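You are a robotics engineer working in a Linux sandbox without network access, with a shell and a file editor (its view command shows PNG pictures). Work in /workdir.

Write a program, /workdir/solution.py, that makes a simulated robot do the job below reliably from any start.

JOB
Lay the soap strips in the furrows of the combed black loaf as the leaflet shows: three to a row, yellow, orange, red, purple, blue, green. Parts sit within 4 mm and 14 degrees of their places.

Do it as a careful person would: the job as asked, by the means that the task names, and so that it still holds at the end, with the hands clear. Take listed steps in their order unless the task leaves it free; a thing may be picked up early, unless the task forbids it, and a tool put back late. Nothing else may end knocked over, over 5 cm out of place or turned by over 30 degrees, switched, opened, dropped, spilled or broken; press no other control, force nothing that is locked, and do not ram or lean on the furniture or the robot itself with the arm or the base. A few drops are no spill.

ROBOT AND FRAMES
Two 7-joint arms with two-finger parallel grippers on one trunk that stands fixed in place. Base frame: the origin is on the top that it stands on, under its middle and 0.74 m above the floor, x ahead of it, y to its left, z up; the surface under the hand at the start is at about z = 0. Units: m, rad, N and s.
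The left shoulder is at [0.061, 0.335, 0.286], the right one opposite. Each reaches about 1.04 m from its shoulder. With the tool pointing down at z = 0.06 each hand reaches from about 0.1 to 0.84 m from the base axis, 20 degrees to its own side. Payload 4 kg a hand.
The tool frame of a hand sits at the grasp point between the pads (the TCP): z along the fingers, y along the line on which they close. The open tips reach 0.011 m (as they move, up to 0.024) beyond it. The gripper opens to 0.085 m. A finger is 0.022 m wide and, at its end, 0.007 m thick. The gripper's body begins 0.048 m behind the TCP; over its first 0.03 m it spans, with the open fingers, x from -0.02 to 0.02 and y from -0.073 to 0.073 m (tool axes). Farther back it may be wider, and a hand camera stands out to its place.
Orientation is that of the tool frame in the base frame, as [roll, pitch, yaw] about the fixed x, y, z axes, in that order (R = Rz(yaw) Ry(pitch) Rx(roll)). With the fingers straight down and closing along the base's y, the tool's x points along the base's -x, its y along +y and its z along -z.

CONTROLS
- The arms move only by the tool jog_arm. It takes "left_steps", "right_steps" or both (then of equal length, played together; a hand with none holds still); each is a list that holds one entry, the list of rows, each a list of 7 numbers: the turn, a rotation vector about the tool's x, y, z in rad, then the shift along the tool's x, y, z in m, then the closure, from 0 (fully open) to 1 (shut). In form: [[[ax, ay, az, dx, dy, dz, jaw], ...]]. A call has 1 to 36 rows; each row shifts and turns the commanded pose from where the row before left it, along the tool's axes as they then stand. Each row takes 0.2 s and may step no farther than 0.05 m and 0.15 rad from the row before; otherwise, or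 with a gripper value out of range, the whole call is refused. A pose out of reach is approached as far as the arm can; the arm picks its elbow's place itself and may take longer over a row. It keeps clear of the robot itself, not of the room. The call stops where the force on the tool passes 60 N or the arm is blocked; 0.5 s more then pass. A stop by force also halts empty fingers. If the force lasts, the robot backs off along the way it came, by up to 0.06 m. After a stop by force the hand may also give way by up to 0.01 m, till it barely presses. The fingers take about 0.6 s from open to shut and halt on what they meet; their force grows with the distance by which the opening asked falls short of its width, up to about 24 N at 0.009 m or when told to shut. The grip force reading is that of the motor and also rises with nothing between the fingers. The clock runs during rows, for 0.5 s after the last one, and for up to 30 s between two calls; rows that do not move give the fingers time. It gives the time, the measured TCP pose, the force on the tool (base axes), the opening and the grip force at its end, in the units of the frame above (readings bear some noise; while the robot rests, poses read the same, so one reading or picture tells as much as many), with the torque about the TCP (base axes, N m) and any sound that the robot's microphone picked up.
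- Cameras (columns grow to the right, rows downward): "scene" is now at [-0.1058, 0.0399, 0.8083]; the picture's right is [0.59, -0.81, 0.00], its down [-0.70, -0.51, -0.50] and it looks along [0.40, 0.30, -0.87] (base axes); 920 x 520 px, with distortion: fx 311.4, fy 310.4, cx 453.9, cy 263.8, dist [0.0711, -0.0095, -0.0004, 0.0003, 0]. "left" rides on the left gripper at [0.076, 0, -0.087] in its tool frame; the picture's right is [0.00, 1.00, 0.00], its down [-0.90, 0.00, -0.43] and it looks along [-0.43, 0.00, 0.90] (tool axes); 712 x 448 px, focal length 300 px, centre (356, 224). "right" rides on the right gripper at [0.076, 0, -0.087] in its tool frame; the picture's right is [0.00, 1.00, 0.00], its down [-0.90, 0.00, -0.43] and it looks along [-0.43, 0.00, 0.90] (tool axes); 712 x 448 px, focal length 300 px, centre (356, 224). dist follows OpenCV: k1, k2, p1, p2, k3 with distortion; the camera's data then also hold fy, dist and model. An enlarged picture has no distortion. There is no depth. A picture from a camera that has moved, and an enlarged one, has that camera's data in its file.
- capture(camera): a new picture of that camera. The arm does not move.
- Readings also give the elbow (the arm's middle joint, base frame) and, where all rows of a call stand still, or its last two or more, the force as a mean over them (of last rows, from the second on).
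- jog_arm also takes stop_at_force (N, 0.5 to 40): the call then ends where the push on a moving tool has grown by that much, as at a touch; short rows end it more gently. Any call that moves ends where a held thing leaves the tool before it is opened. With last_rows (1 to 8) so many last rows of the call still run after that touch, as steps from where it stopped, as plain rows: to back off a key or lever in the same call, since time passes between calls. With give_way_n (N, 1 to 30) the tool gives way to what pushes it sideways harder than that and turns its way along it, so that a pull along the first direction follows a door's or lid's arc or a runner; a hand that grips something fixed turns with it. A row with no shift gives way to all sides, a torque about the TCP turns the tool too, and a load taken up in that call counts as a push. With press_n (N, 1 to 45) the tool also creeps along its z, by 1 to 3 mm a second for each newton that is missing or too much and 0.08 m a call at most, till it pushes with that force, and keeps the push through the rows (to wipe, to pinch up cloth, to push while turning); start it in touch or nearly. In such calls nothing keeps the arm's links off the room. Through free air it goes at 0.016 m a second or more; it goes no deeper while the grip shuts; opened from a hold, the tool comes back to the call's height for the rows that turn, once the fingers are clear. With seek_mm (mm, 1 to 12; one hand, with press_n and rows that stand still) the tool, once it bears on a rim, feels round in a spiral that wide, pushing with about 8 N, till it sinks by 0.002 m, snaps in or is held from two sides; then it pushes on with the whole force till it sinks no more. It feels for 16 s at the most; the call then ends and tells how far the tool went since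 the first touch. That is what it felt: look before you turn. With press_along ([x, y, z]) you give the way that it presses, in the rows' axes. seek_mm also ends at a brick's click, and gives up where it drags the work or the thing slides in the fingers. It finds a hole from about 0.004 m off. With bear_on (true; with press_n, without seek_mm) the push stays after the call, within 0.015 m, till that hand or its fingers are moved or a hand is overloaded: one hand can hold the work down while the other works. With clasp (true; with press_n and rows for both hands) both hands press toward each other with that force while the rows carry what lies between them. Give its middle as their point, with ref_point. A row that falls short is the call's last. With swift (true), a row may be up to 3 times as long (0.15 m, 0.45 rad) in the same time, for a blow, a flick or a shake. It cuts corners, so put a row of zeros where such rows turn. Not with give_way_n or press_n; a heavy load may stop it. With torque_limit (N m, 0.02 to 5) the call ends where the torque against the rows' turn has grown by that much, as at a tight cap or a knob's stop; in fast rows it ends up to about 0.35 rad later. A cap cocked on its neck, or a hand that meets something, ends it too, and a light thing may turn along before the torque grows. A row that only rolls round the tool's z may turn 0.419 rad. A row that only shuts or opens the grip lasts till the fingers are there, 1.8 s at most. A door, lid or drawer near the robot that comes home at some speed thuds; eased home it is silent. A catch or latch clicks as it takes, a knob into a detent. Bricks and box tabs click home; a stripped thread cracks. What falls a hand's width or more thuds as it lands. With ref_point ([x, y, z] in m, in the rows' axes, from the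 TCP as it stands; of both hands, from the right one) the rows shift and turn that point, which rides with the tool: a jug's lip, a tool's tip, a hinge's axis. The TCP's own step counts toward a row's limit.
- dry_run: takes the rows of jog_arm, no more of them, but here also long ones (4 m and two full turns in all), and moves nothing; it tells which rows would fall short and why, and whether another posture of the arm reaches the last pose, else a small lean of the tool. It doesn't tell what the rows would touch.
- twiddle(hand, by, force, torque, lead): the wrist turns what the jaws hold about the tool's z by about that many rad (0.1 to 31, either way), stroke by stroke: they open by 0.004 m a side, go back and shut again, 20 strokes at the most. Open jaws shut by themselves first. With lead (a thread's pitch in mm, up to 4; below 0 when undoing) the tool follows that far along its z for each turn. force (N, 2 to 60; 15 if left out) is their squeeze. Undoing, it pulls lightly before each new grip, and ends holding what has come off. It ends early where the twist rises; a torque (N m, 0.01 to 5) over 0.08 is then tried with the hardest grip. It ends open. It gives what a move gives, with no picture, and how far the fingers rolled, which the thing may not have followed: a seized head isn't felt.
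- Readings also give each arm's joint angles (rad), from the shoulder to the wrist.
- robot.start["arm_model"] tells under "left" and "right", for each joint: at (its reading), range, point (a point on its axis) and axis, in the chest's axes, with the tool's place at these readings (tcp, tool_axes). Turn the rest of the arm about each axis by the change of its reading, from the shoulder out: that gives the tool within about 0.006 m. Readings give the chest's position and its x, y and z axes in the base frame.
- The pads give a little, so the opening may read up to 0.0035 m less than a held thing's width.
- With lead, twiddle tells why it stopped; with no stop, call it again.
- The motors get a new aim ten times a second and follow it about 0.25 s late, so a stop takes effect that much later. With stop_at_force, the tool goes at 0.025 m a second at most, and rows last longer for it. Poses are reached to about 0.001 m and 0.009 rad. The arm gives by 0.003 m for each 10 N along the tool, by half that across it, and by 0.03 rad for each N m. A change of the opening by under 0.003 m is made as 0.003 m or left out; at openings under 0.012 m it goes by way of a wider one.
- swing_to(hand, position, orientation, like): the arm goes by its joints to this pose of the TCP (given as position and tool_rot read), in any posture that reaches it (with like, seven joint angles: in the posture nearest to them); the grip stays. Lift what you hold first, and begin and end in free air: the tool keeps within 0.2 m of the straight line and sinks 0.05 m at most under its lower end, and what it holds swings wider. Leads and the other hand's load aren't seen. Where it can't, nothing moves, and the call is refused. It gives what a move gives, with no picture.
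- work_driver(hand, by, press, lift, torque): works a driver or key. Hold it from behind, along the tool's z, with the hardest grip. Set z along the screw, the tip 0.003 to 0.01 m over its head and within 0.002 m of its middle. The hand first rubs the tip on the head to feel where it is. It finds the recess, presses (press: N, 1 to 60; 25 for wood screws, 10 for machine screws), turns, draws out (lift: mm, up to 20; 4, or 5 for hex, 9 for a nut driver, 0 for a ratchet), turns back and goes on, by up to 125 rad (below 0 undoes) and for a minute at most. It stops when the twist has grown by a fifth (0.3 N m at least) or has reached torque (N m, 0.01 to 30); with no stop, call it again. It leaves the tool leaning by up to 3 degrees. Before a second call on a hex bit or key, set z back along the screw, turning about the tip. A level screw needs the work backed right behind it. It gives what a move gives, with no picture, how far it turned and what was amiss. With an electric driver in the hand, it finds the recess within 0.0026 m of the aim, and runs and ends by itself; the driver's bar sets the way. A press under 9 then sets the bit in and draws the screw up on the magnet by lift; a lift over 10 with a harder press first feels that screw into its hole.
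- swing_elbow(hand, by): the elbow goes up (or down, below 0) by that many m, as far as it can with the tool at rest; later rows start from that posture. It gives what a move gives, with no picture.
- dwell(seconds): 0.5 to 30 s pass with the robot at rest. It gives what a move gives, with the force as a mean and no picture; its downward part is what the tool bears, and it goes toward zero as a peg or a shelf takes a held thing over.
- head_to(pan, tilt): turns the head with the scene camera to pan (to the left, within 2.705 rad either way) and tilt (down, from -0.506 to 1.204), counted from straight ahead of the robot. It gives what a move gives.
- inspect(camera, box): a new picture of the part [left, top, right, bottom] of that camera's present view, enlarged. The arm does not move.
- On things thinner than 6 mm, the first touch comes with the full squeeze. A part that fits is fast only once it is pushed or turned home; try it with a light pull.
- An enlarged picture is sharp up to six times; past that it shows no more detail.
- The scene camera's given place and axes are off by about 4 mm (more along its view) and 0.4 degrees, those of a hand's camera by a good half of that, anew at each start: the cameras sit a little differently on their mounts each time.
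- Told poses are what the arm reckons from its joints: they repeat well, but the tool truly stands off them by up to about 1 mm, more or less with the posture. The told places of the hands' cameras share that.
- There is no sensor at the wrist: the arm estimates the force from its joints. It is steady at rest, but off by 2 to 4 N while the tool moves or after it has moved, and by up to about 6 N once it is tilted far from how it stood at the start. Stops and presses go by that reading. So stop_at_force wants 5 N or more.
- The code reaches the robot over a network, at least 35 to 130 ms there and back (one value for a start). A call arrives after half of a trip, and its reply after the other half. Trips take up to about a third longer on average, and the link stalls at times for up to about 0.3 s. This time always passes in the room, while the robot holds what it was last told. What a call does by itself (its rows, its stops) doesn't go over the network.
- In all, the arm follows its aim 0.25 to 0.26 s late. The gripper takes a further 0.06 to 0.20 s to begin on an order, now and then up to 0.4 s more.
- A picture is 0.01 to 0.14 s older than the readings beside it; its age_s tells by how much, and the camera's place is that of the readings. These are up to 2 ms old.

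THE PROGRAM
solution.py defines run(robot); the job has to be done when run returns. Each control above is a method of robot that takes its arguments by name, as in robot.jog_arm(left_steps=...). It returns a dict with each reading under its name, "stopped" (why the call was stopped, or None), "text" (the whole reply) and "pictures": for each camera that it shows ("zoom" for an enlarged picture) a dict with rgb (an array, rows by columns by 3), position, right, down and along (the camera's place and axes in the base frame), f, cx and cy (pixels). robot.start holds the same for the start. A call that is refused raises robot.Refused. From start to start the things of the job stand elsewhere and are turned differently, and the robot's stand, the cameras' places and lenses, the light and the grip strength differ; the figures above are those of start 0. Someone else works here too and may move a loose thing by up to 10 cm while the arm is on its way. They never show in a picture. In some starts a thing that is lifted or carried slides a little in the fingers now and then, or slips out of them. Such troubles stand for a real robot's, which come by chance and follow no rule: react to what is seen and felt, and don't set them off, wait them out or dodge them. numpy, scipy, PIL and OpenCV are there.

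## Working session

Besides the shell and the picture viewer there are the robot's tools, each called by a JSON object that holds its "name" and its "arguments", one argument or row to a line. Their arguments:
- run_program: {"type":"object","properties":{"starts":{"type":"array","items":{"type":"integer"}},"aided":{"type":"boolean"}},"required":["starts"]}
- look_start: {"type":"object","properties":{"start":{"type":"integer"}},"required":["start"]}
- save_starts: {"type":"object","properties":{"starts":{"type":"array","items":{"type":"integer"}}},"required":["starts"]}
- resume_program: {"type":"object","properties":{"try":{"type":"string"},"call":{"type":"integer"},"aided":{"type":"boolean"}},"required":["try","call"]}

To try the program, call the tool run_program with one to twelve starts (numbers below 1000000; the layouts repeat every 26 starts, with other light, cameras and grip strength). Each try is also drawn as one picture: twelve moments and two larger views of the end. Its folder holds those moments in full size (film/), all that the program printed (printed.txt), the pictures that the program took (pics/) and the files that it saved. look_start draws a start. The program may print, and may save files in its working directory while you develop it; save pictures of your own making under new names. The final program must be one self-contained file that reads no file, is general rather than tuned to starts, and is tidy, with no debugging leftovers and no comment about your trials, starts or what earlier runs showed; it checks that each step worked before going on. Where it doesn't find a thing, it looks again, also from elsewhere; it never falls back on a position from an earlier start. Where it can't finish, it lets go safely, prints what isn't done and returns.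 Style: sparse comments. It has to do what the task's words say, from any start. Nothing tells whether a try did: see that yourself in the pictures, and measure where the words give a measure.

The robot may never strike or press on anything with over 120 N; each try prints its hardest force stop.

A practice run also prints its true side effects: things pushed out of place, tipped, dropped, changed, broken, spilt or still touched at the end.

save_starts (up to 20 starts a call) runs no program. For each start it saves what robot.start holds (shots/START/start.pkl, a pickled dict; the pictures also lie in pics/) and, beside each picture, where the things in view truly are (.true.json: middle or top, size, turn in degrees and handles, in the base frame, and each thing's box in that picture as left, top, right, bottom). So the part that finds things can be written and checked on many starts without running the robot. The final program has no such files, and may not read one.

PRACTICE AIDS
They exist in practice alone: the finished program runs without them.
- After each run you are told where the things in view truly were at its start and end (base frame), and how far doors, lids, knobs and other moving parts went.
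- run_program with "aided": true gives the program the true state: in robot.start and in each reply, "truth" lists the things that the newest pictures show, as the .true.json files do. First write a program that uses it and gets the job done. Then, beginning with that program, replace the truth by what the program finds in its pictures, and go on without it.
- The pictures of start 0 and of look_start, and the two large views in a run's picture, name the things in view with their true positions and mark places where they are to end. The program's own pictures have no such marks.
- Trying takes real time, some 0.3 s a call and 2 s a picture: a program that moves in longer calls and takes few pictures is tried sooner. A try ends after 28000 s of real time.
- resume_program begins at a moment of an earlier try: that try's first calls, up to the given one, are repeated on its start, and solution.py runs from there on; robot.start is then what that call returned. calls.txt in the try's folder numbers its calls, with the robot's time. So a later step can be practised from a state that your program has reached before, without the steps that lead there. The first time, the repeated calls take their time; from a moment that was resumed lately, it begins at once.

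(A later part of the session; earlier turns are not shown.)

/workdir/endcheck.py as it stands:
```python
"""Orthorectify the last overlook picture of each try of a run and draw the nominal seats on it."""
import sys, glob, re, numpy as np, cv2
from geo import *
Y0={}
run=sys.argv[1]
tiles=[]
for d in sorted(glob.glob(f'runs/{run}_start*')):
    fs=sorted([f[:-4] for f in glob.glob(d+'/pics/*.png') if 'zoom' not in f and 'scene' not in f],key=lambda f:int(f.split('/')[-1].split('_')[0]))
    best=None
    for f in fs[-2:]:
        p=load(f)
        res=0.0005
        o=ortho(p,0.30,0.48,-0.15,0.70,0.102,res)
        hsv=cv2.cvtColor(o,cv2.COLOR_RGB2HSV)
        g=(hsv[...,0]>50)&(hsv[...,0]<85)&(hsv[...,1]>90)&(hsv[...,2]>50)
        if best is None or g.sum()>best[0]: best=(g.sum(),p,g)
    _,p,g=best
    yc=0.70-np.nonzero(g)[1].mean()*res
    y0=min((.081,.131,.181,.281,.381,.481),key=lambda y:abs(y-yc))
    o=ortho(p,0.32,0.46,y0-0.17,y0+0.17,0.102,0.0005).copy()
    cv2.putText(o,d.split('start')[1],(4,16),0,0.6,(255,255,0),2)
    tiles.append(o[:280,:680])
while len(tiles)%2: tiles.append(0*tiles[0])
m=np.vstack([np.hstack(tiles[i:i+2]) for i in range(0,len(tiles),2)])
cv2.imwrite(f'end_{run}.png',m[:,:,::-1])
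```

View /workdir/end_044.png

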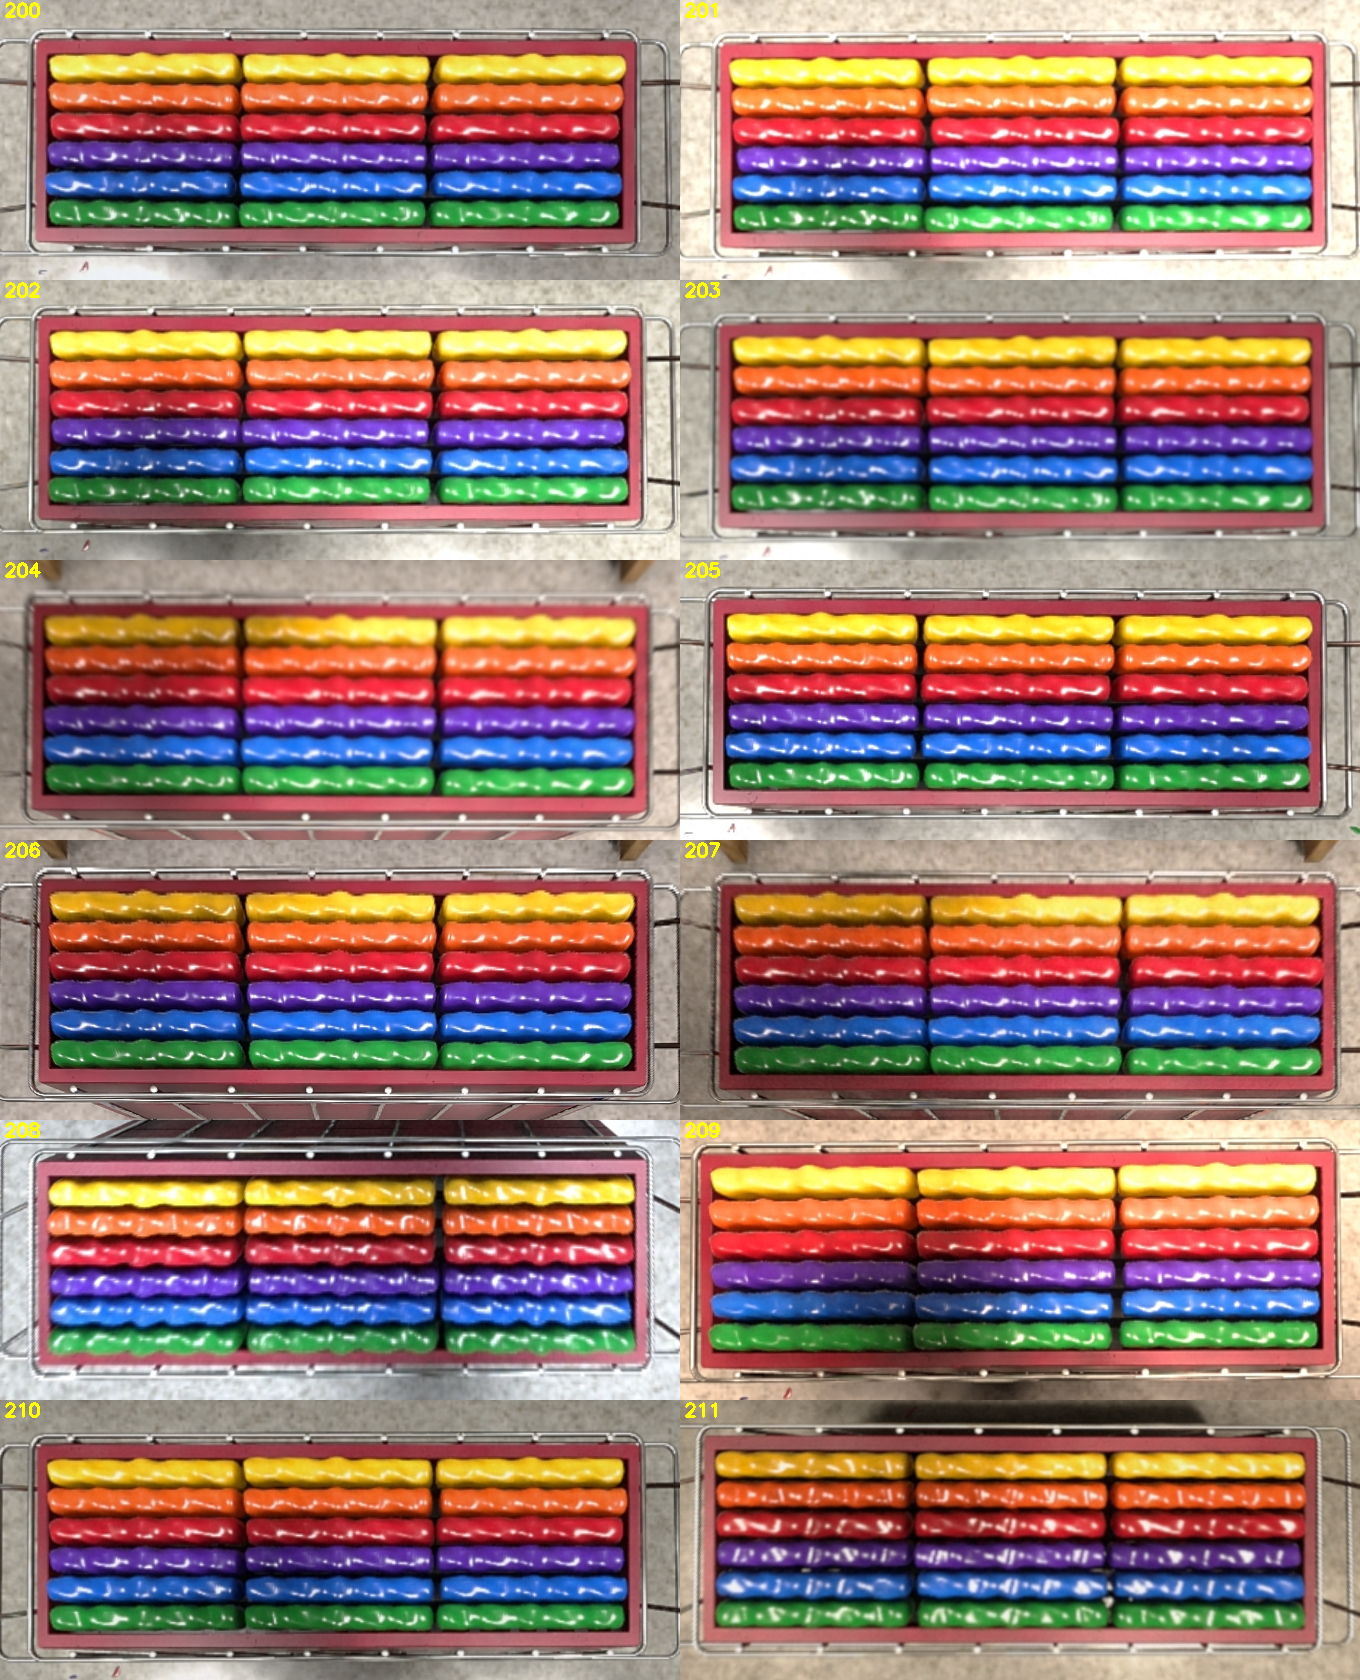

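{"name": "run_program", "arguments": {
  "starts": [212,213,214,215,216,217,218,219,220,221,222,223]
}}

```text
start 212: the program ran to its end; ended at 970 s after 634 calls; force stops 0; side effects: none; picture: runs/045_start212/film.png
truly, at the start (base frame, m): yellow soap strip middle [0.298, 0.005, 0.007], turned -113.0 degrees; yellow soap strip middle [0.202, 0.559, 0.007], turned -3.0 degrees; yellow soap strip middle [0.123, 0.6, 0.007], turned -170.0 degrees; orange soap strip middle [0.174, 0.437, 0.007], turned -14.0 degrees; orange soap strip middle [0.262, 0.145, 0.007], turned -4.0 degrees; orange soap strip middle [0.151, 0.268, 0.007], turned -84.0 degrees; red soap strip middle [0.374, -0.012, 0.007], turned 73.0 degrees; red soap strip middle [0.23, 0.352, 0.007], turned 8.0 degrees; red soap strip middle [0.231, 0.202, 0.007], turned 168.0 degrees; purple soap strip middle [0.326, 0.549, 0.007], turned -150.0 degrees; purple soap strip middle [0.257, 0.255, 0.007], turned -166.0 degrees; blue soap strip middle [0.235, 0.392, 0.007], turned 1.0 degrees; blue soap strip middle [0.216, 0.091, 0.007], turned -19.0 degrees; blue soap strip middle [0.466, 0.035, 0.007], turned 70.0 degrees; green soap strip middle [0.174, -0.005, 0.007], turned 74.0 degrees; green soap strip middle [0.249, 0.477, 0.007], turned 1.0 degrees
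truly, at the end (base frame, m): yellow soap strip middle [0.426, 0.184, 0.099], turned -90.0 degrees; yellow soap strip middle [0.426, 0.281, 0.099], turned -90.0 degrees; yellow soap strip middle [0.426, 0.379, 0.099], turned -90.0 degrees; orange soap strip middle [0.411, 0.184, 0.099], turned -90.0 degrees; orange soap strip middle [0.412, 0.282, 0.099], turned 90.0 degrees; orange soap strip middle [0.411, 0.378, 0.099], turned -90.0 degrees; red soap strip middle [0.397, 0.183, 0.099], turned 90.0 degrees; red soap strip middle [0.396, 0.379, 0.099], turned 90.0 degrees; red soap strip middle [0.396, 0.282, 0.099], turned -90.0 degrees; purple soap strip middle [0.382, 0.378, 0.099], turned 90.0 degrees; purple soap strip middle [0.381, 0.282, 0.099], turned 90.0 degrees; purple soap strip middle [0.381, 0.184, 0.099], turned -90.0 degrees; blue soap strip middle [0.367, 0.378, 0.099], turned -90.0 degrees; blue soap strip middle [0.366, 0.282, 0.099], turned 90.0 degrees; blue soap strip middle [0.367, 0.182, 0.099], turned 89.0 degrees; green soap strip middle [0.352, 0.184, 0.099], turned 90.0 degrees
setback: left arm stopped in row 4 (left hand): the held thing left the tool; the commanded pose is now the measured one
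setback: left arm stopped in row 5 (left hand): the held thing left the tool; the commanded pose is now the measured one

start 213: the program ran to its end; ended at 944 s after 685 calls; force stops 0; side effects: none; picture: runs/045_start213/film.png
truly, at the start (base frame, m): yellow soap strip middle [0.375, 0.016, 0.007], turned -94.0 degrees; yellow soap strip middle [0.266, 0.484, 0.007], turned 174.0 degrees; yellow soap strip middle [0.497, 0.532, 0.007], turned -1.0 degrees; orange soap strip middle [0.265, 0.434, 0.007], turned 5.0 degrees; orange soap strip middle [0.255, 0.073, 0.007], turned -18.0 degrees; orange soap strip middle [0.236, -0.087, 0.007], turned 0.0 degrees; red soap strip middle [0.464, 0.044, 0.007], turned 30.0 degrees; red soap strip middle [0.265, 0.185, 0.007], turned -18.0 degrees; purple soap strip middle [0.22, 0.328, 0.007], turned 2.0 degrees; purple soap strip middle [0.369, 0.533, 0.007], turned -127.0 degrees; purple soap strip middle [0.094, 0.207, 0.007], turned 70.0 degrees; blue soap strip middle [0.255, 0.378, 0.007], turned 1.0 degrees; blue soap strip middle [0.251, -0.004, 0.007], turned -157.0 degrees; blue soap strip middle [0.044, 0.121, 0.007], turned 99.0 degrees; green soap strip middle [0.57, -0.032, 0.007], turned -176.0 degrees; green soap strip middle [0.225, 0.252, 0.007], turned 160.0 degrees
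truly, at the end (base frame, m): yellow soap strip middle [0.426, 0.28, 0.099], turned -90.0 degrees; yellow soap strip middle [0.426, 0.379, 0.099], turned 90.0 degrees; yellow soap strip middle [0.426, 0.182, 0.099], turned -90.0 degrees; orange soap strip middle [0.412, 0.379, 0.099], turned -90.0 degrees; orange soap strip middle [0.411, 0.282, 0.099], turned 90.0 degrees; orange soap strip middle [0.411, 0.182, 0.099], turned 90.0 degrees; red soap strip middle [0.397, 0.182, 0.099], turned 90.0 degrees; red soap strip middle [0.396, 0.281, 0.099], turned 91.0 degrees; red soap strip middle [0.397, 0.38, 0.099], turned 90.0 degrees; purple soap strip middle [0.381, 0.282, 0.099], turned -90.0 degrees; purple soap strip middle [0.381, 0.184, 0.099], turned -90.0 degrees; purple soap strip middle [0.381, 0.378, 0.099], turned 90.0 degrees; blue soap strip middle [0.367, 0.38, 0.099], turned 90.0 degrees; blue soap strip middle [0.367, 0.185, 0.099], turned -90.0 degrees; blue soap strip middle [0.367, 0.282, 0.099], turned -90.0 degrees; green soap strip middle [0.352, 0.183, 0.099], turned -90.0 degrees
setback: right arm stopped in row 5 (right hand): the held thing left the tool; the commanded pose is now the measured one
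setback: left arm stopped in row 4 (left hand): the held thing left the tool; the commanded pose is now the measured one
setback: left arm stopped in row 5 (left hand): the held thing left the tool; the commanded pose is now the measured one
setback: left arm stopped in row 8 (left hand): the held thing left the tool; the commanded pose is now the measured one
setback: the fingers found no blue strip between them
setback: right arm stopped in row 8 (right hand): the held thing left the tool; the commanded pose is now the measured one
setback: left arm stopped in row 4 (left hand): the held thing left the tool; the commanded pose is now the measured one
setback: left arm stopped in row 5 (left hand): the held thing left the tool; the commanded pose is now the measured one

start 214: the program ran to its end; ended at 958 s after 663 calls; force stops 0; side effects: none; picture: runs/045_start214/film.png
truly, at the start (base frame, m): yellow soap strip middle [0.253, 0.028, 0.007], turned -2.0 degrees; yellow soap strip middle [0.103, 0.207, 0.007], turned -84.0 degrees; yellow soap strip middle [0.369, 0.328, 0.007], turned 136.0 degrees; orange soap strip middle [0.264, 0.189, 0.007], turned -15.0 degrees; orange soap strip middle [0.268, -0.077, 0.007], turned 24.0 degrees; orange soap strip middle [0.375, -0.163, 0.007], turned 171.0 degrees; red soap strip middle [0.125, -0.082, 0.007], turned 24.0 degrees; red soap strip middle [0.254, 0.089, 0.007], turned 15.0 degrees; red soap strip middle [0.501, 0.005, 0.007], turned -86.0 degrees; purple soap strip middle [0.262, 0.336, 0.007], turned 46.0 degrees; purple soap strip middle [0.473, 0.359, 0.007], turned -151.0 degrees; purple soap strip middle [0.253, -0.013, 0.007], turned 9.0 degrees; blue soap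 strip middle [0.261, 0.234, 0.007], turned -4.0 degrees; blue soap strip middle [0.321, -0.246, 0.007], turned 22.0 degrees; blue soap strip middle [0.531, -0.238, 0.007], turned 121.0 degrees; green soap strip middle [0.179, -0.168, 0.007], turned 144.0 degrees
truly, at the end (base frame, m): yellow soap strip middle [0.427, 0.18, 0.099], turned -90.0 degrees; yellow soap strip middle [0.427, 0.08, 0.099], turned -89.0 degrees; yellow soap strip middle [0.426, -0.019, 0.099], turned -90.0 degrees; orange soap strip middle [0.412, 0.08, 0.099], turned -90.0 degrees; orange soap strip middle [0.411, -0.016, 0.099], turned -90.0 degrees; orange soap strip middle [0.412, 0.179, 0.099], turned -90.0 degrees; red soap strip middle [0.396, 0.081, 0.099], turned 91.0 degrees; red soap strip middle [0.396, -0.018, 0.099], turned -90.0 degrees; red soap strip middle [0.397, 0.178, 0.099], turned 90.0 degrees; purple soap strip middle [0.381, 0.179, 0.099], turned 90.0 degrees; purple soap strip middle [0.382, 0.082, 0.099], turned 90.0 degrees; purple soap strip middle [0.382, -0.016, 0.099], turned 90.0 degrees; blue soap strip middle [0.367, 0.08, 0.099], turned -90.0 degrees; blue soap strip middle [0.367, 0.179, 0.099], turned 90.0 degrees; blue soap strip middle [0.367, -0.016, 0.099], turned 90.0 degrees; green soap strip middle [0.352, 0.178, 0.099], turned -90.0 degrees
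setback: left arm stopped in row 4 (left hand): the held thing left the tool; the commanded pose is now the measured one
setback: right arm stopped in row 5 (right hand): the held thing left the tool; the commanded pose is now the measured one

start 215: the program ran to its end; ended at 805 s after 577 calls; force stops 0; side effects: none; picture: runs/045_start215/film.png
truly, at the start (base frame, m): yellow soap strip middle [0.261, 0.553, 0.007], turned -170.0 degrees; yellow soap strip middle [0.274, 0.769, 0.007], turned 3.0 degrees; yellow soap strip middle [0.408, 0.7, 0.007], turned -3.0 degrees; orange soap strip middle [0.249, 0.598, 0.007], turned 3.0 degrees; orange soap strip middle [0.254, 0.33, 0.007], turned 0.0 degrees; orange soap strip middle [0.382, 0.27, 0.007], turned 4.0 degrees; red soap strip middle [0.212, 0.128, 0.007], turned -57.0 degrees; red soap strip middle [0.079, 0.696, 0.007], turned -83.0 degrees; red soap strip middle [0.219, 0.366, 0.007], turned -2.0 degrees; purple soap strip middle [0.291, 0.718, 0.007], turned 4.0 degrees; purple soap strip middle [0.453, 0.755, 0.007], turned 0.0 degrees; purple soap strip middle [0.106, 0.499, 0.007], turned -55.0 degrees; blue soap strip middle [0.141, 0.594, 0.007], turned -137.0 degrees; blue soap strip middle [0.195, 0.236, 0.007], turned -111.0 degrees; blue soap strip middle [0.476, 0.209, 0.007], turned -143.0 degrees; green soap strip middle [0.315, 0.217, 0.007], turned 10.0 degrees
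truly, at the end (base frame, m): yellow soap strip middle [0.426, 0.481, 0.099], turned 89.0 degrees; yellow soap strip middle [0.426, 0.384, 0.099], turned -91.0 degrees; yellow soap strip middle [0.426, 0.579, 0.099], turned -90.0 degrees; orange soap strip middle [0.411, 0.382, 0.099], turned -90.0 degrees; orange soap strip middle [0.411, 0.478, 0.099], turned 90.0 degrees; orange soap strip middle [0.411, 0.58, 0.099], turned 91.0 degrees; red soap strip middle [0.396, 0.48, 0.099], turned 90.0 degrees; red soap strip middle [0.396, 0.383, 0.099], turned 90.0 degrees; red soap strip middle [0.396, 0.578, 0.099], turned 90.0 degrees; purple soap strip middle [0.382, 0.383, 0.099], turned -90.0 degrees; purple soap strip middle [0.381, 0.481, 0.099], turned -90.0 degrees; purple soap strip middle [0.382, 0.578, 0.099], turned -90.0 degrees; blue soap strip middle [0.367, 0.479, 0.099], turned 90.0 degrees; blue soap strip middle [0.367, 0.579, 0.099], turned -90.0 degrees; blue soap strip middle [0.367, 0.382, 0.099], turned -90.0 degrees; green soap strip middle [0.352, 0.481, 0.099], turned 90.0 degrees
setback: left arm stopped in row 4 (left hand): the held thing left the tool; the commanded pose is now the measured one
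setback: left arm stopped in row 5 (left hand): the held thing left the tool; the commanded pose is now the measured one

start 216: the program ran to its end; ended at 805 s after 580 calls; force stops 0; side effects: none; picture: runs/045_start216/film.png
truly, at the start (base frame, m): yellow soap strip middle [0.088, -0.159, 0.007], turned 77.0 degrees; yellow soap strip middle [0.304, 0.32, 0.007], turned -18.0 degrees; yellow soap strip middle [0.361, 0.379, 0.007], turned -13.0 degrees; orange soap strip middle [0.15, 0.019, 0.007], turned 69.0 degrees; orange soap strip middle [0.22, -0.078, 0.007], turned -3.0 degrees; orange soap strip middle [0.48, -0.148, 0.007], turned -79.0 degrees; red soap strip middle [0.149, -0.265, 0.007], turned -166.0 degrees; red soap strip middle [0.24, 0.142, 0.007], turned 1.0 degrees; red soap strip middle [0.26, 0.014, 0.007], turned -11.0 degrees; purple soap strip middle [0.092, 0.165, 0.007], turned 129.0 degrees; purple soap strip middle [0.177, 0.388, 0.007], turned 13.0 degrees; purple soap strip middle [0.239, 0.075, 0.007], turned 13.0 degrees; blue soap strip middle [0.222, 0.209, 0.007], turned 12.0 degrees; blue soap strip middle [0.209, -0.139, 0.007], turned 19.0 degrees; blue soap strip middle [0.391, -0.254, 0.007], turned 1.0 degrees; green soap strip middle [0.409, -0.167, 0.007], turned -70.0 degrees
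truly, at the end (base frame, m): yellow soap strip middle [0.426, -0.016, 0.099], turned 90.0 degrees; yellow soap strip middle [0.426, 0.179, 0.099], turned 91.0 degrees; yellow soap strip middle [0.426, 0.08, 0.099], turned -90.0 degrees; orange soap strip middle [0.411, 0.18, 0.099], turned 90.0 degrees; orange soap strip middle [0.412, -0.018, 0.099], turned 90.0 degrees; orange soap strip middle [0.411, 0.081, 0.099], turned -90.0 degrees; red soap strip middle [0.396, 0.179, 0.099], turned -90.0 degrees; red soap strip middle [0.397, -0.018, 0.099], turned -90.0 degrees; red soap strip middle [0.396, 0.08, 0.099], turned -90.0 degrees; purple soap strip middle [0.381, -0.018, 0.099], turned 90.0 degrees; purple soap strip middle [0.382, 0.178, 0.099], turned 90.0 degrees; purple soap strip middle [0.382, 0.079, 0.099], turned 90.0 degrees; blue soap strip middle [0.367, -0.018, 0.099], turned 90.0 degrees; blue soap strip middle [0.367, 0.178, 0.099], turned 90.0 degrees; blue soap strip middle [0.367, 0.079, 0.099], turned 90.0 degrees; green soap strip middle [0.352, -0.017, 0.099], turned -89.0 degrees
setback: a green strip lies out of reach

start 217: the program ran to its end; ended at 844 s after 670 calls; force stops 0; side effects: none; picture: runs/045_start217/film.png
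truly, at the start (base frame, m): yellow soap strip middle [0.256, 0.458, 0.007], turned -5.0 degrees; yellow soap strip middle [0.216, 0.682, 0.007], turned 1.0 degrees; yellow soap strip middle [0.45, 0.712, 0.007], turned 12.0 degrees; orange soap strip middle [0.09, 0.574, 0.007], turned -161.0 degrees; orange soap strip middle [0.516, 0.215, 0.007], turned -16.0 degrees; orange soap strip middle [0.494, 0.474, 0.007], turned 100.0 degrees; red soap strip middle [0.388, 0.247, 0.007], turned 166.0 degrees; red soap strip middle [0.125, 0.419, 0.007], turned 76.0 degrees; red soap strip middle [0.168, 0.372, 0.007], turned 89.0 degrees; purple soap strip middle [0.205, 0.633, 0.007], turned -163.0 degrees; purple soap strip middle [0.313, 0.731, 0.007], turned 7.0 degrees; purple soap strip middle [0.249, 0.416, 0.007], turned 1.0 degrees; blue soap strip middle [0.242, 0.576, 0.007], turned 12.0 degrees; blue soap strip middle [0.244, 0.352, 0.007], turned 138.0 degrees; blue soap strip middle [0.324, 0.171, 0.007], turned -124.0 degrees; green soap strip middle [0.179, 0.201, 0.007], turned -151.0 degrees
truly, at the end (base frame, m): yellow soap strip middle [0.426, 0.578, 0.099], turned -89.0 degrees; yellow soap strip middle [0.426, 0.383, 0.099], turned -91.0 degrees; yellow soap strip middle [0.426, 0.483, 0.099], turned -90.0 degrees; orange soap strip middle [0.412, 0.382, 0.099], turned 90.0 degrees; orange soap strip middle [0.411, 0.48, 0.099], turned 90.0 degrees; orange soap strip middle [0.411, 0.58, 0.099], turned 89.0 degrees; red soap strip middle [0.397, 0.479, 0.099], turned -90.0 degrees; red soap strip middle [0.396, 0.58, 0.099], turned -90.0 degrees; red soap strip middle [0.396, 0.382, 0.099], turned 90.0 degrees; purple soap strip middle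 [0.382, 0.479, 0.099], turned 91.0 degrees; purple soap strip middle [0.382, 0.381, 0.099], turned 90.0 degrees; purple soap strip middle [0.382, 0.577, 0.099], turned -90.0 degrees; blue soap strip middle [0.366, 0.381, 0.099], turned -90.0 degrees; blue soap strip middle [0.367, 0.578, 0.099], turned 90.0 degrees; blue soap strip middle [0.367, 0.482, 0.099], turned -90.0 degrees; green soap strip middle [0.352, 0.578, 0.099], turned -90.0 degrees

start 218: the program ran to its end; ended at 1076 s after 803 calls; force stops 0; side effects: none; picture: runs/045_start218/film.png
truly, at the start (base frame, m): yellow soap strip middle [0.261, 0.446, 0.007], turned 37.0 degrees; yellow soap strip middle [0.506, 0.723, 0.007], turned -169.0 degrees; orange soap strip middle [0.206, 0.319, 0.007], turned 29.0 degrees; orange soap strip middle [0.179, 0.126, 0.007], turned 41.0 degrees; red soap strip middle [0.376, 0.163, 0.007], turned -10.0 degrees; red soap strip middle [0.37, 0.709, 0.007], turned -6.0 degrees; red soap strip middle [0.197, 0.251, 0.007], turned -17.0 degrees; purple soap strip middle [0.087, 0.726, 0.007], turned 132.0 degrees; purple soap strip middle [0.391, 0.755, 0.007], turned 10.0 degrees; purple soap strip middle [0.171, 0.388, 0.007], turned 2.0 degrees; blue soap strip middle [0.256, 0.565, 0.007], turned -1.0 degrees; blue soap strip middle [0.315, 0.257, 0.007], turned -177.0 degrees; blue soap strip middle [0.164, 0.19, 0.007], turned 2.0 degrees; green soap strip middle [0.527, 0.153, 0.007], turned 156.0 degrees; green soap strip middle [0.249, 0.707, 0.007], turned 36.0 degrees; green soap strip middle [0.242, 0.513, 0.007], turned 2.0 degrees
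truly, at the end (base frame, m): yellow soap strip middle [0.427, 0.48, 0.099], turned -90.0 degrees; yellow soap strip middle [0.426, 0.383, 0.099], turned 90.0 degrees; yellow soap strip middle [0.426, 0.578, 0.099], turned 89.0 degrees; orange soap strip middle [0.411, 0.384, 0.099], turned -90.0 degrees; orange soap strip middle [0.411, 0.578, 0.099], turned 90.0 degrees; orange soap strip middle [0.411, 0.481, 0.099], turned 90.0 degrees; red soap strip middle [0.397, 0.384, 0.099], turned 90.0 degrees; red soap strip middle [0.396, 0.578, 0.099], turned -90.0 degrees; red soap strip middle [0.396, 0.481, 0.099], turned 90.0 degrees; purple soap strip middle [0.382, 0.481, 0.099], turned -90.0 degrees; purple soap strip middle [0.382, 0.382, 0.099], turned -90.0 degrees; purple soap strip middle [0.381, 0.58, 0.099], turned -90.0 degrees; blue soap strip middle [0.367, 0.383, 0.099], turned -90.0 degrees; blue soap strip middle [0.367, 0.48, 0.099], turned -90.0 degrees; blue soap strip middle [0.367, 0.579, 0.099], turned 90.0 degrees; green soap strip middle [0.352, 0.482, 0.099], turned -90.0 degrees
setback: the fingers found no yellow strip between them
setback: left arm stopped in row 6 (left hand): the held thing left the tool; the commanded pose is now the measured one
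setback: left arm stopped in row 5 (left hand): the held thing left the tool; the commanded pose is now the measured one
setback: right arm stopped in row 5 (right hand): the held thing left the tool; the commanded pose is now the measured one
setback: left arm stopped in row 5 (left hand): the held thing left the tool; the commanded pose is now the measured one
setback: right arm stopped in row 5 (right hand): the held thing left the tool; the commanded pose is now the measured one
setback: left arm stopped in row 5 (left hand): the held thing left the tool; the commanded pose is now the measured one

start 219: the program ran to its end; ended at 731 s after 566 calls; force stops 0; side effects: none; picture: runs/045_start219/film.png
truly, at the start (base frame, m): yellow soap strip middle [0.092, -0.016, 0.007], turned 79.0 degrees; yellow soap strip middle [0.214, 0.264, 0.007], turned 0.0 degrees; yellow soap strip middle [0.365, 0.306, 0.007], turned -11.0 degrees; orange soap strip middle [0.126, 0.213, 0.007], turned -111.0 degrees; orange soap strip middle [0.261, -0.143, 0.007], turned -1.0 degrees; orange soap strip middle [0.485, -0.099, 0.007], turned -83.0 degrees; red soap strip middle [0.148, -0.062, 0.007], turned -101.0 degrees; red soap strip middle [0.231, 0.155, 0.007], turned -4.0 degrees; red soap strip middle [0.387, -0.163, 0.007], turned -7.0 degrees; purple soap strip middle [0.168, 0.339, 0.007], turned -157.0 degrees; purple soap strip middle [0.3, 0.375, 0.007], turned 15.0 degrees; purple soap strip middle [0.262, 0.057, 0.007], turned -21.0 degrees; blue soap strip middle [0.239, 0.215, 0.007], turned 15.0 degrees; blue soap strip middle [0.264, -0.063, 0.007], turned 37.0 degrees; blue soap strip middle [0.594, -0.176, 0.007],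 turned 10.0 degrees; green soap strip middle [0.254, -0.224, 0.007], turned 24.0 degrees
truly, at the end (base frame, m): yellow soap strip middle [0.426, 0.179, 0.099], turned 90.0 degrees; yellow soap strip middle [0.426, -0.017, 0.099], turned -90.0 degrees; yellow soap strip middle [0.426, 0.082, 0.099], turned -90.0 degrees; orange soap strip middle [0.411, -0.017, 0.099], turned -90.0 degrees; orange soap strip middle [0.411, 0.081, 0.099], turned -90.0 degrees; orange soap strip middle [0.411, 0.179, 0.099], turned 90.0 degrees; red soap strip middle [0.396, -0.016, 0.099], turned -90.0 degrees; red soap strip middle [0.396, 0.08, 0.099], turned -90.0 degrees; red soap strip middle [0.396, 0.179, 0.099], turned 90.0 degrees; purple soap strip middle [0.381, 0.18, 0.099], turned -90.0 degrees; purple soap strip middle [0.381, 0.081, 0.099], turned -90.0 degrees; purple soap strip middle [0.381, -0.016, 0.099], turned -90.0 degrees; blue soap strip middle [0.367, -0.017, 0.099], turned 91.0 degrees; blue soap strip middle [0.367, 0.08, 0.099], turned 90.0 degrees; blue soap strip middle [0.367, 0.178, 0.099], turned 90.0 degrees; green soap strip middle [0.351, -0.017, 0.099], turned 90.0 degrees

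start 220: the program ran to its end; ended at 937 s after 638 calls; force stops 0; side effects: none; picture: runs/045_start220/film.png
truly, at the start (base frame, m): yellow soap strip middle [0.166, 0.307, 0.007], turned 101.0 degrees; yellow soap strip middle [0.1, 0.529, 0.007], turned -170.0 degrees; yellow soap strip middle [0.379, 0.517, 0.007], turned 3.0 degrees; orange soap strip middle [0.034, 0.114, 0.007], turned 76.0 degrees; orange soap strip middle [0.454, 0.045, 0.007], turned -13.0 degrees; red soap strip middle [0.107, 0.035, 0.007], turned 44.0 degrees; red soap strip middle [0.185, 0.187, 0.007], turned -9.0 degrees; purple soap strip middle [0.255, 0.578, 0.007], turned 6.0 degrees; purple soap strip middle [0.367, 0.565, 0.007], turned -168.0 degrees; purple soap strip middle [0.263, 0.249, 0.007], turned 33.0 degrees; blue soap strip middle [0.261, 0.425, 0.007], turned -3.0 degrees; blue soap strip middle [0.273, 0.116, 0.007], turned 97.0 degrees; blue soap strip middle [0.359, -0.028, 0.007], turned -35.0 degrees; green soap strip middle [0.213, 0.061, 0.007], turned 125.0 degrees; green soap strip middle [0.256, 0.493, 0.007], turned 6.0 degrees; green soap strip middle [0.255, 0.358, 0.007], turned 4.0 degrees
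truly, at the end (base frame, m): yellow soap strip middle [0.426, 0.282, 0.099], turned 90.0 degrees; yellow soap strip middle [0.426, 0.183, 0.099], turned 90.0 degrees; yellow soap strip middle [0.426, 0.38, 0.099], turned -89.0 degrees; orange soap strip middle [0.411, 0.183, 0.099], turned -90.0 degrees; orange soap strip middle [0.411, 0.38, 0.099], turned 90.0 degrees; orange soap strip middle [0.411, 0.281, 0.099], turned 90.0 degrees; red soap strip middle [0.396, 0.182, 0.099], turned 91.0 degrees; red soap strip middle [0.396, 0.379, 0.099], turned 90.0 degrees; red soap strip middle [0.396, 0.281, 0.099], turned -90.0 degrees; purple soap strip middle [0.381, 0.282, 0.099], turned -90.0 degrees; purple soap strip middle [0.381, 0.184, 0.099], turned 90.0 degrees; purple soap strip middle [0.382, 0.378, 0.099], turned 90.0 degrees; blue soap strip middle [0.366, 0.282, 0.099], turned -90.0 degrees; blue soap strip middle [0.367, 0.379, 0.099], turned 90.0 degrees; blue soap strip middle [0.367, 0.184, 0.099], turned -90.0 degrees; green soap strip middle [0.352, 0.184, 0.099], turned 91.0 degrees

start 221: the program ran to its end; ended at 910 s after 693 calls; force stops 0; side effects: none; picture: runs/045_start221/film.png
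truly, at the start (base frame, m): yellow soap strip middle [0.241, 0.257, 0.007], turned 15.0 degrees; yellow soap strip middle [0.34, 0.591, 0.007], turned 3.0 degrees; yellow soap strip middle [0.348, 0.519, 0.007], turned -168.0 degrees; orange soap strip middle [0.256, 0.507, 0.007], turned -67.0 degrees; orange soap strip middle [0.353, -0.052, 0.007], turned 8.0 degrees; orange soap strip middle [0.484, 0.066, 0.007], turned -9.0 degrees; red soap strip middle [0.249, 0.194, 0.007], turned 2.0 degrees; red soap strip middle [0.196, 0.127, 0.007], turned -16.0 degrees; purple soap strip middle [0.459, 0.574, 0.007], turned 18.0 degrees; purple soap strip middle [0.087, 0.176, 0.007], turned 180.0 degrees; blue soap strip middle [0.251, 0.401, 0.007], turned 14.0 degrees; blue soap strip middle [0.12, -0.035, 0.007], turned -124.0 degrees; blue soap strip middle [0.491, 0.012, 0.007], turned -8.0 degrees; green soap strip middle [0.34, 0.043, 0.007], turned 157.0 degrees; green soap strip middle [0.157, 0.266, 0.007], turned 103.0 degrees; green soap strip middle [0.236, 0.355, 0.007], turned -7.0 degrees
truly, at the end (base frame, m): yellow soap strip middle [0.426, 0.28, 0.099], turned 90.0 degrees; yellow soap strip middle [0.427, 0.182, 0.099], turned -91.0 degrees; yellow soap strip middle [0.426, 0.378, 0.099], turned 90.0 degrees; orange soap strip middle [0.411, 0.183, 0.099], turned -90.0 degrees; orange soap strip middle [0.411, 0.281, 0.099], turned 90.0 degrees; orange soap strip middle [0.411, 0.379, 0.099], turned 90.0 degrees; red soap strip middle [0.396, 0.281, 0.099], turned 90.0 degrees; red soap strip middle [0.396, 0.379, 0.099], turned -90.0 degrees; red soap strip middle [0.396, 0.182, 0.099], turned 89.0 degrees; purple soap strip middle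 [0.382, 0.282, 0.099], turned -90.0 degrees; purple soap strip middle [0.381, 0.182, 0.099], turned 90.0 degrees; purple soap strip middle [0.381, 0.379, 0.099], turned -90.0 degrees; blue soap strip middle [0.366, 0.377, 0.099], turned -90.0 degrees; blue soap strip middle [0.367, 0.281, 0.099], turned -90.0 degrees; blue soap strip middle [0.367, 0.183, 0.099], turned -90.0 degrees; green soap strip middle [0.352, 0.184, 0.099], turned -90.0 degrees
setback: the fingers found no green strip between them

start 222: the program ran to its end; ended at 779 s after 573 calls; force stops 0; side effects: none; picture: runs/045_start222/film.png
truly, at the start (base frame, m): yellow soap strip middle [0.269, 0.147, 0.007], turned -157.0 degrees; yellow soap strip middle [0.242, 0.38, 0.007], turned 1.0 degrees; yellow soap strip middle [0.476, 0.334, 0.007], turned -85.0 degrees; orange soap strip middle [0.248, 0.211, 0.007], turned -5.0 degrees; orange soap strip middle [0.26, -0.047, 0.007], turned -176.0 degrees; orange soap strip middle [0.192, -0.275, 0.007], turned 71.0 degrees; red soap strip middle [0.463, -0.188, 0.007], turned -97.0 degrees; red soap strip middle [0.487, 0.121, 0.007], turned 77.0 degrees; red soap strip middle [0.22, -0.133, 0.007], turned -112.0 degrees; purple soap strip middle [0.23, 0.343, 0.007], turned -178.0 degrees; purple soap strip middle [0.389, 0.365, 0.007], turned -16.0 degrees; purple soap strip middle [0.243, 0.069, 0.007], turned 26.0 degrees; blue soap strip middle [0.128, 0.003, 0.007], turned 80.0 degrees; blue soap strip middle [0.362, -0.143, 0.007], turned -9.0 degrees; blue soap strip middle [0.384, -0.221, 0.007], turned 158.0 degrees; green soap strip middle [0.249, -0.202, 0.007], turned 0.0 degrees
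truly, at the end (base frame, m): yellow soap strip middle [0.426, 0.082, 0.099], turned -91.0 degrees; yellow soap strip middle [0.426, 0.179, 0.099], turned -90.0 degrees; yellow soap strip middle [0.426, -0.015, 0.099], turned -90.0 degrees; orange soap strip middle [0.411, -0.017, 0.099], turned -90.0 degrees; orange soap strip middle [0.411, 0.081, 0.099], turned 90.0 degrees; orange soap strip middle [0.411, 0.179, 0.099], turned 90.0 degrees; red soap strip middle [0.396, 0.082, 0.099], turned -90.0 degrees; red soap strip middle [0.397, 0.18, 0.099], turned -90.0 degrees; red soap strip middle [0.396, -0.016, 0.099], turned -90.0 degrees; purple soap strip middle [0.382, 0.178, 0.099], turned 90.0 degrees; purple soap strip middle [0.382, 0.082, 0.099], turned -90.0 degrees; purple soap strip middle [0.382, -0.015, 0.099], turned 90.0 degrees; blue soap strip middle [0.366, 0.079, 0.099], turned 90.0 degrees; blue soap strip middle [0.367, 0.177, 0.099], turned -90.0 degrees; blue soap strip middle [0.367, -0.017, 0.099], turned -90.0 degrees; green soap strip middle [0.351, 0.18, 0.099], turned 91.0 degrees
setback: right arm stopped in row 5 (right hand): the held thing left the tool; the commanded pose is now the measured one
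setback: left arm stopped in row 5 (left hand): the held thing left the tool; the commanded pose is now the measured one
setback: left arm stopped in row 3 (left hand): the held thing left the tool; the commanded pose is now the measured one

start 223: the program ran to its end; ended at 957 s after 642 calls; force stops 0; side effects: none; picture: runs/045_start223/film.png
truly, at the start (base frame, m): yellow soap strip middle [0.248, 0.211, 0.007], turned 0.0 degrees; yellow soap strip middle [0.455, 0.41, 0.007], turned -166.0 degrees; orange soap strip middle [0.247, 0.325, 0.007], turned -9.0 degrees; orange soap strip middle [0.101, 0.224, 0.007], turned 80.0 degrees; orange soap strip middle [0.388, -0.048, 0.007], turned 10.0 degrees; red soap strip middle [0.268, -0.065, 0.007], turned -156.0 degrees; red soap strip middle [0.233, 0.249, 0.007], turned 174.0 degrees; red soap strip middle [0.468, -0.151, 0.007], turned -165.0 degrees; purple soap strip middle [0.22, 0.462, 0.007], turned -81.0 degrees; purple soap strip middle [0.402, 0.47, 0.007], turned -176.0 degrees; purple soap strip middle [0.179, 0.144, 0.007], turned 38.0 degrees; blue soap strip middle [0.249, 0.29, 0.007], turned 0.0 degrees; blue soap strip middle [0.203, 0.016, 0.007], turned 32.0 degrees; blue soap strip middle [0.504, -0.065, 0.007], turned 5.0 degrees; green soap strip middle [0.206, -0.174, 0.007], turned -128.0 degrees; green soap strip middle [0.305, 0.425, 0.007], turned 7.0 degrees
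truly, at the end (base frame, m): yellow soap strip middle [0.426, 0.278, 0.099], turned 90.0 degrees; yellow soap strip middle [0.426, 0.182, 0.099], turned -90.0 degrees; yellow soap strip middle [0.427, 0.084, 0.099], turned 90.0 degrees; orange soap strip middle [0.412, 0.181, 0.099], turned 90.0 degrees; orange soap strip middle [0.411, 0.084, 0.099], turned 90.0 degrees; orange soap strip middle [0.411, 0.28, 0.099], turned 90.0 degrees; red soap strip middle [0.397, 0.082, 0.099], turned -90.0 degrees; red soap strip middle [0.396, 0.278, 0.099], turned -90.0 degrees; red soap strip middle [0.396, 0.183, 0.099], turned -90.0 degrees; purple soap strip middle [0.381, 0.281, 0.099], turned -90.0 degrees; purple soap strip middle [0.382, 0.084, 0.099], turned 90.0 degrees; purple soap strip middle [0.382, 0.183, 0.099], turned 90.0 degrees; blue soap strip middle [0.367, 0.279, 0.099], turned 91.0 degrees; blue soap strip middle [0.367, 0.085, 0.099], turned 90.0 degrees; blue soap strip middle [0.367, 0.183, 0.099], turned 90.0 degrees; green soap strip middle [0.352, 0.082, 0.099], turned -90.0 degrees
```

```bash
cd /workdir; python endcheck.py 045; for d in runs/045_*; do echo "$d: $(grep -c 'left the tool\|slipped' $d/printed.txt) slips; $(grep -c 'not done' $d/printed.txt) not done"; done; cat runs/04[45]_*/printed.txt | sed 's/row [0-9]*/row N/' | cut -c1-90 | sort | uniq -c
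```

```text
runs/045_start212: 2 slips; 0 not done
runs/045_start213: 7 slips; 0 not done
runs/045_start214: 2 slips; 0 not done
runs/045_start215: 2 slips; 0 not done
runs/045_start216: 0 slips; 0 not done
runs/045_start217: 0 slips; 0 not done
runs/045_start218: 6 slips; 0 not done
runs/045_start219: 0 slips; 0 not done
runs/045_start220: 0 slips; 0 not done
runs/045_start221: 0 slips; 0 not done
runs/045_start222: 3 slips; 0 not done
runs/045_start223: 0 slips; 0 not done
      1 setback: a green strip lies out of reach
     22 setback: left arm stopped in row N (left hand): the held thing left the tool; the commande
      1 setback: right arm stopped in row N (right hand): the force on the tool changed by as much
      8 setback: right arm stopped in row N (right hand): the held thing left the tool; the comman
      1 setback: the fingers found no blue strip between them
      1 setback: the fingers found no green strip between them
      1 setback: the fingers found no orange strip between them
      4 setback: the fingers found no yellow strip between them
```

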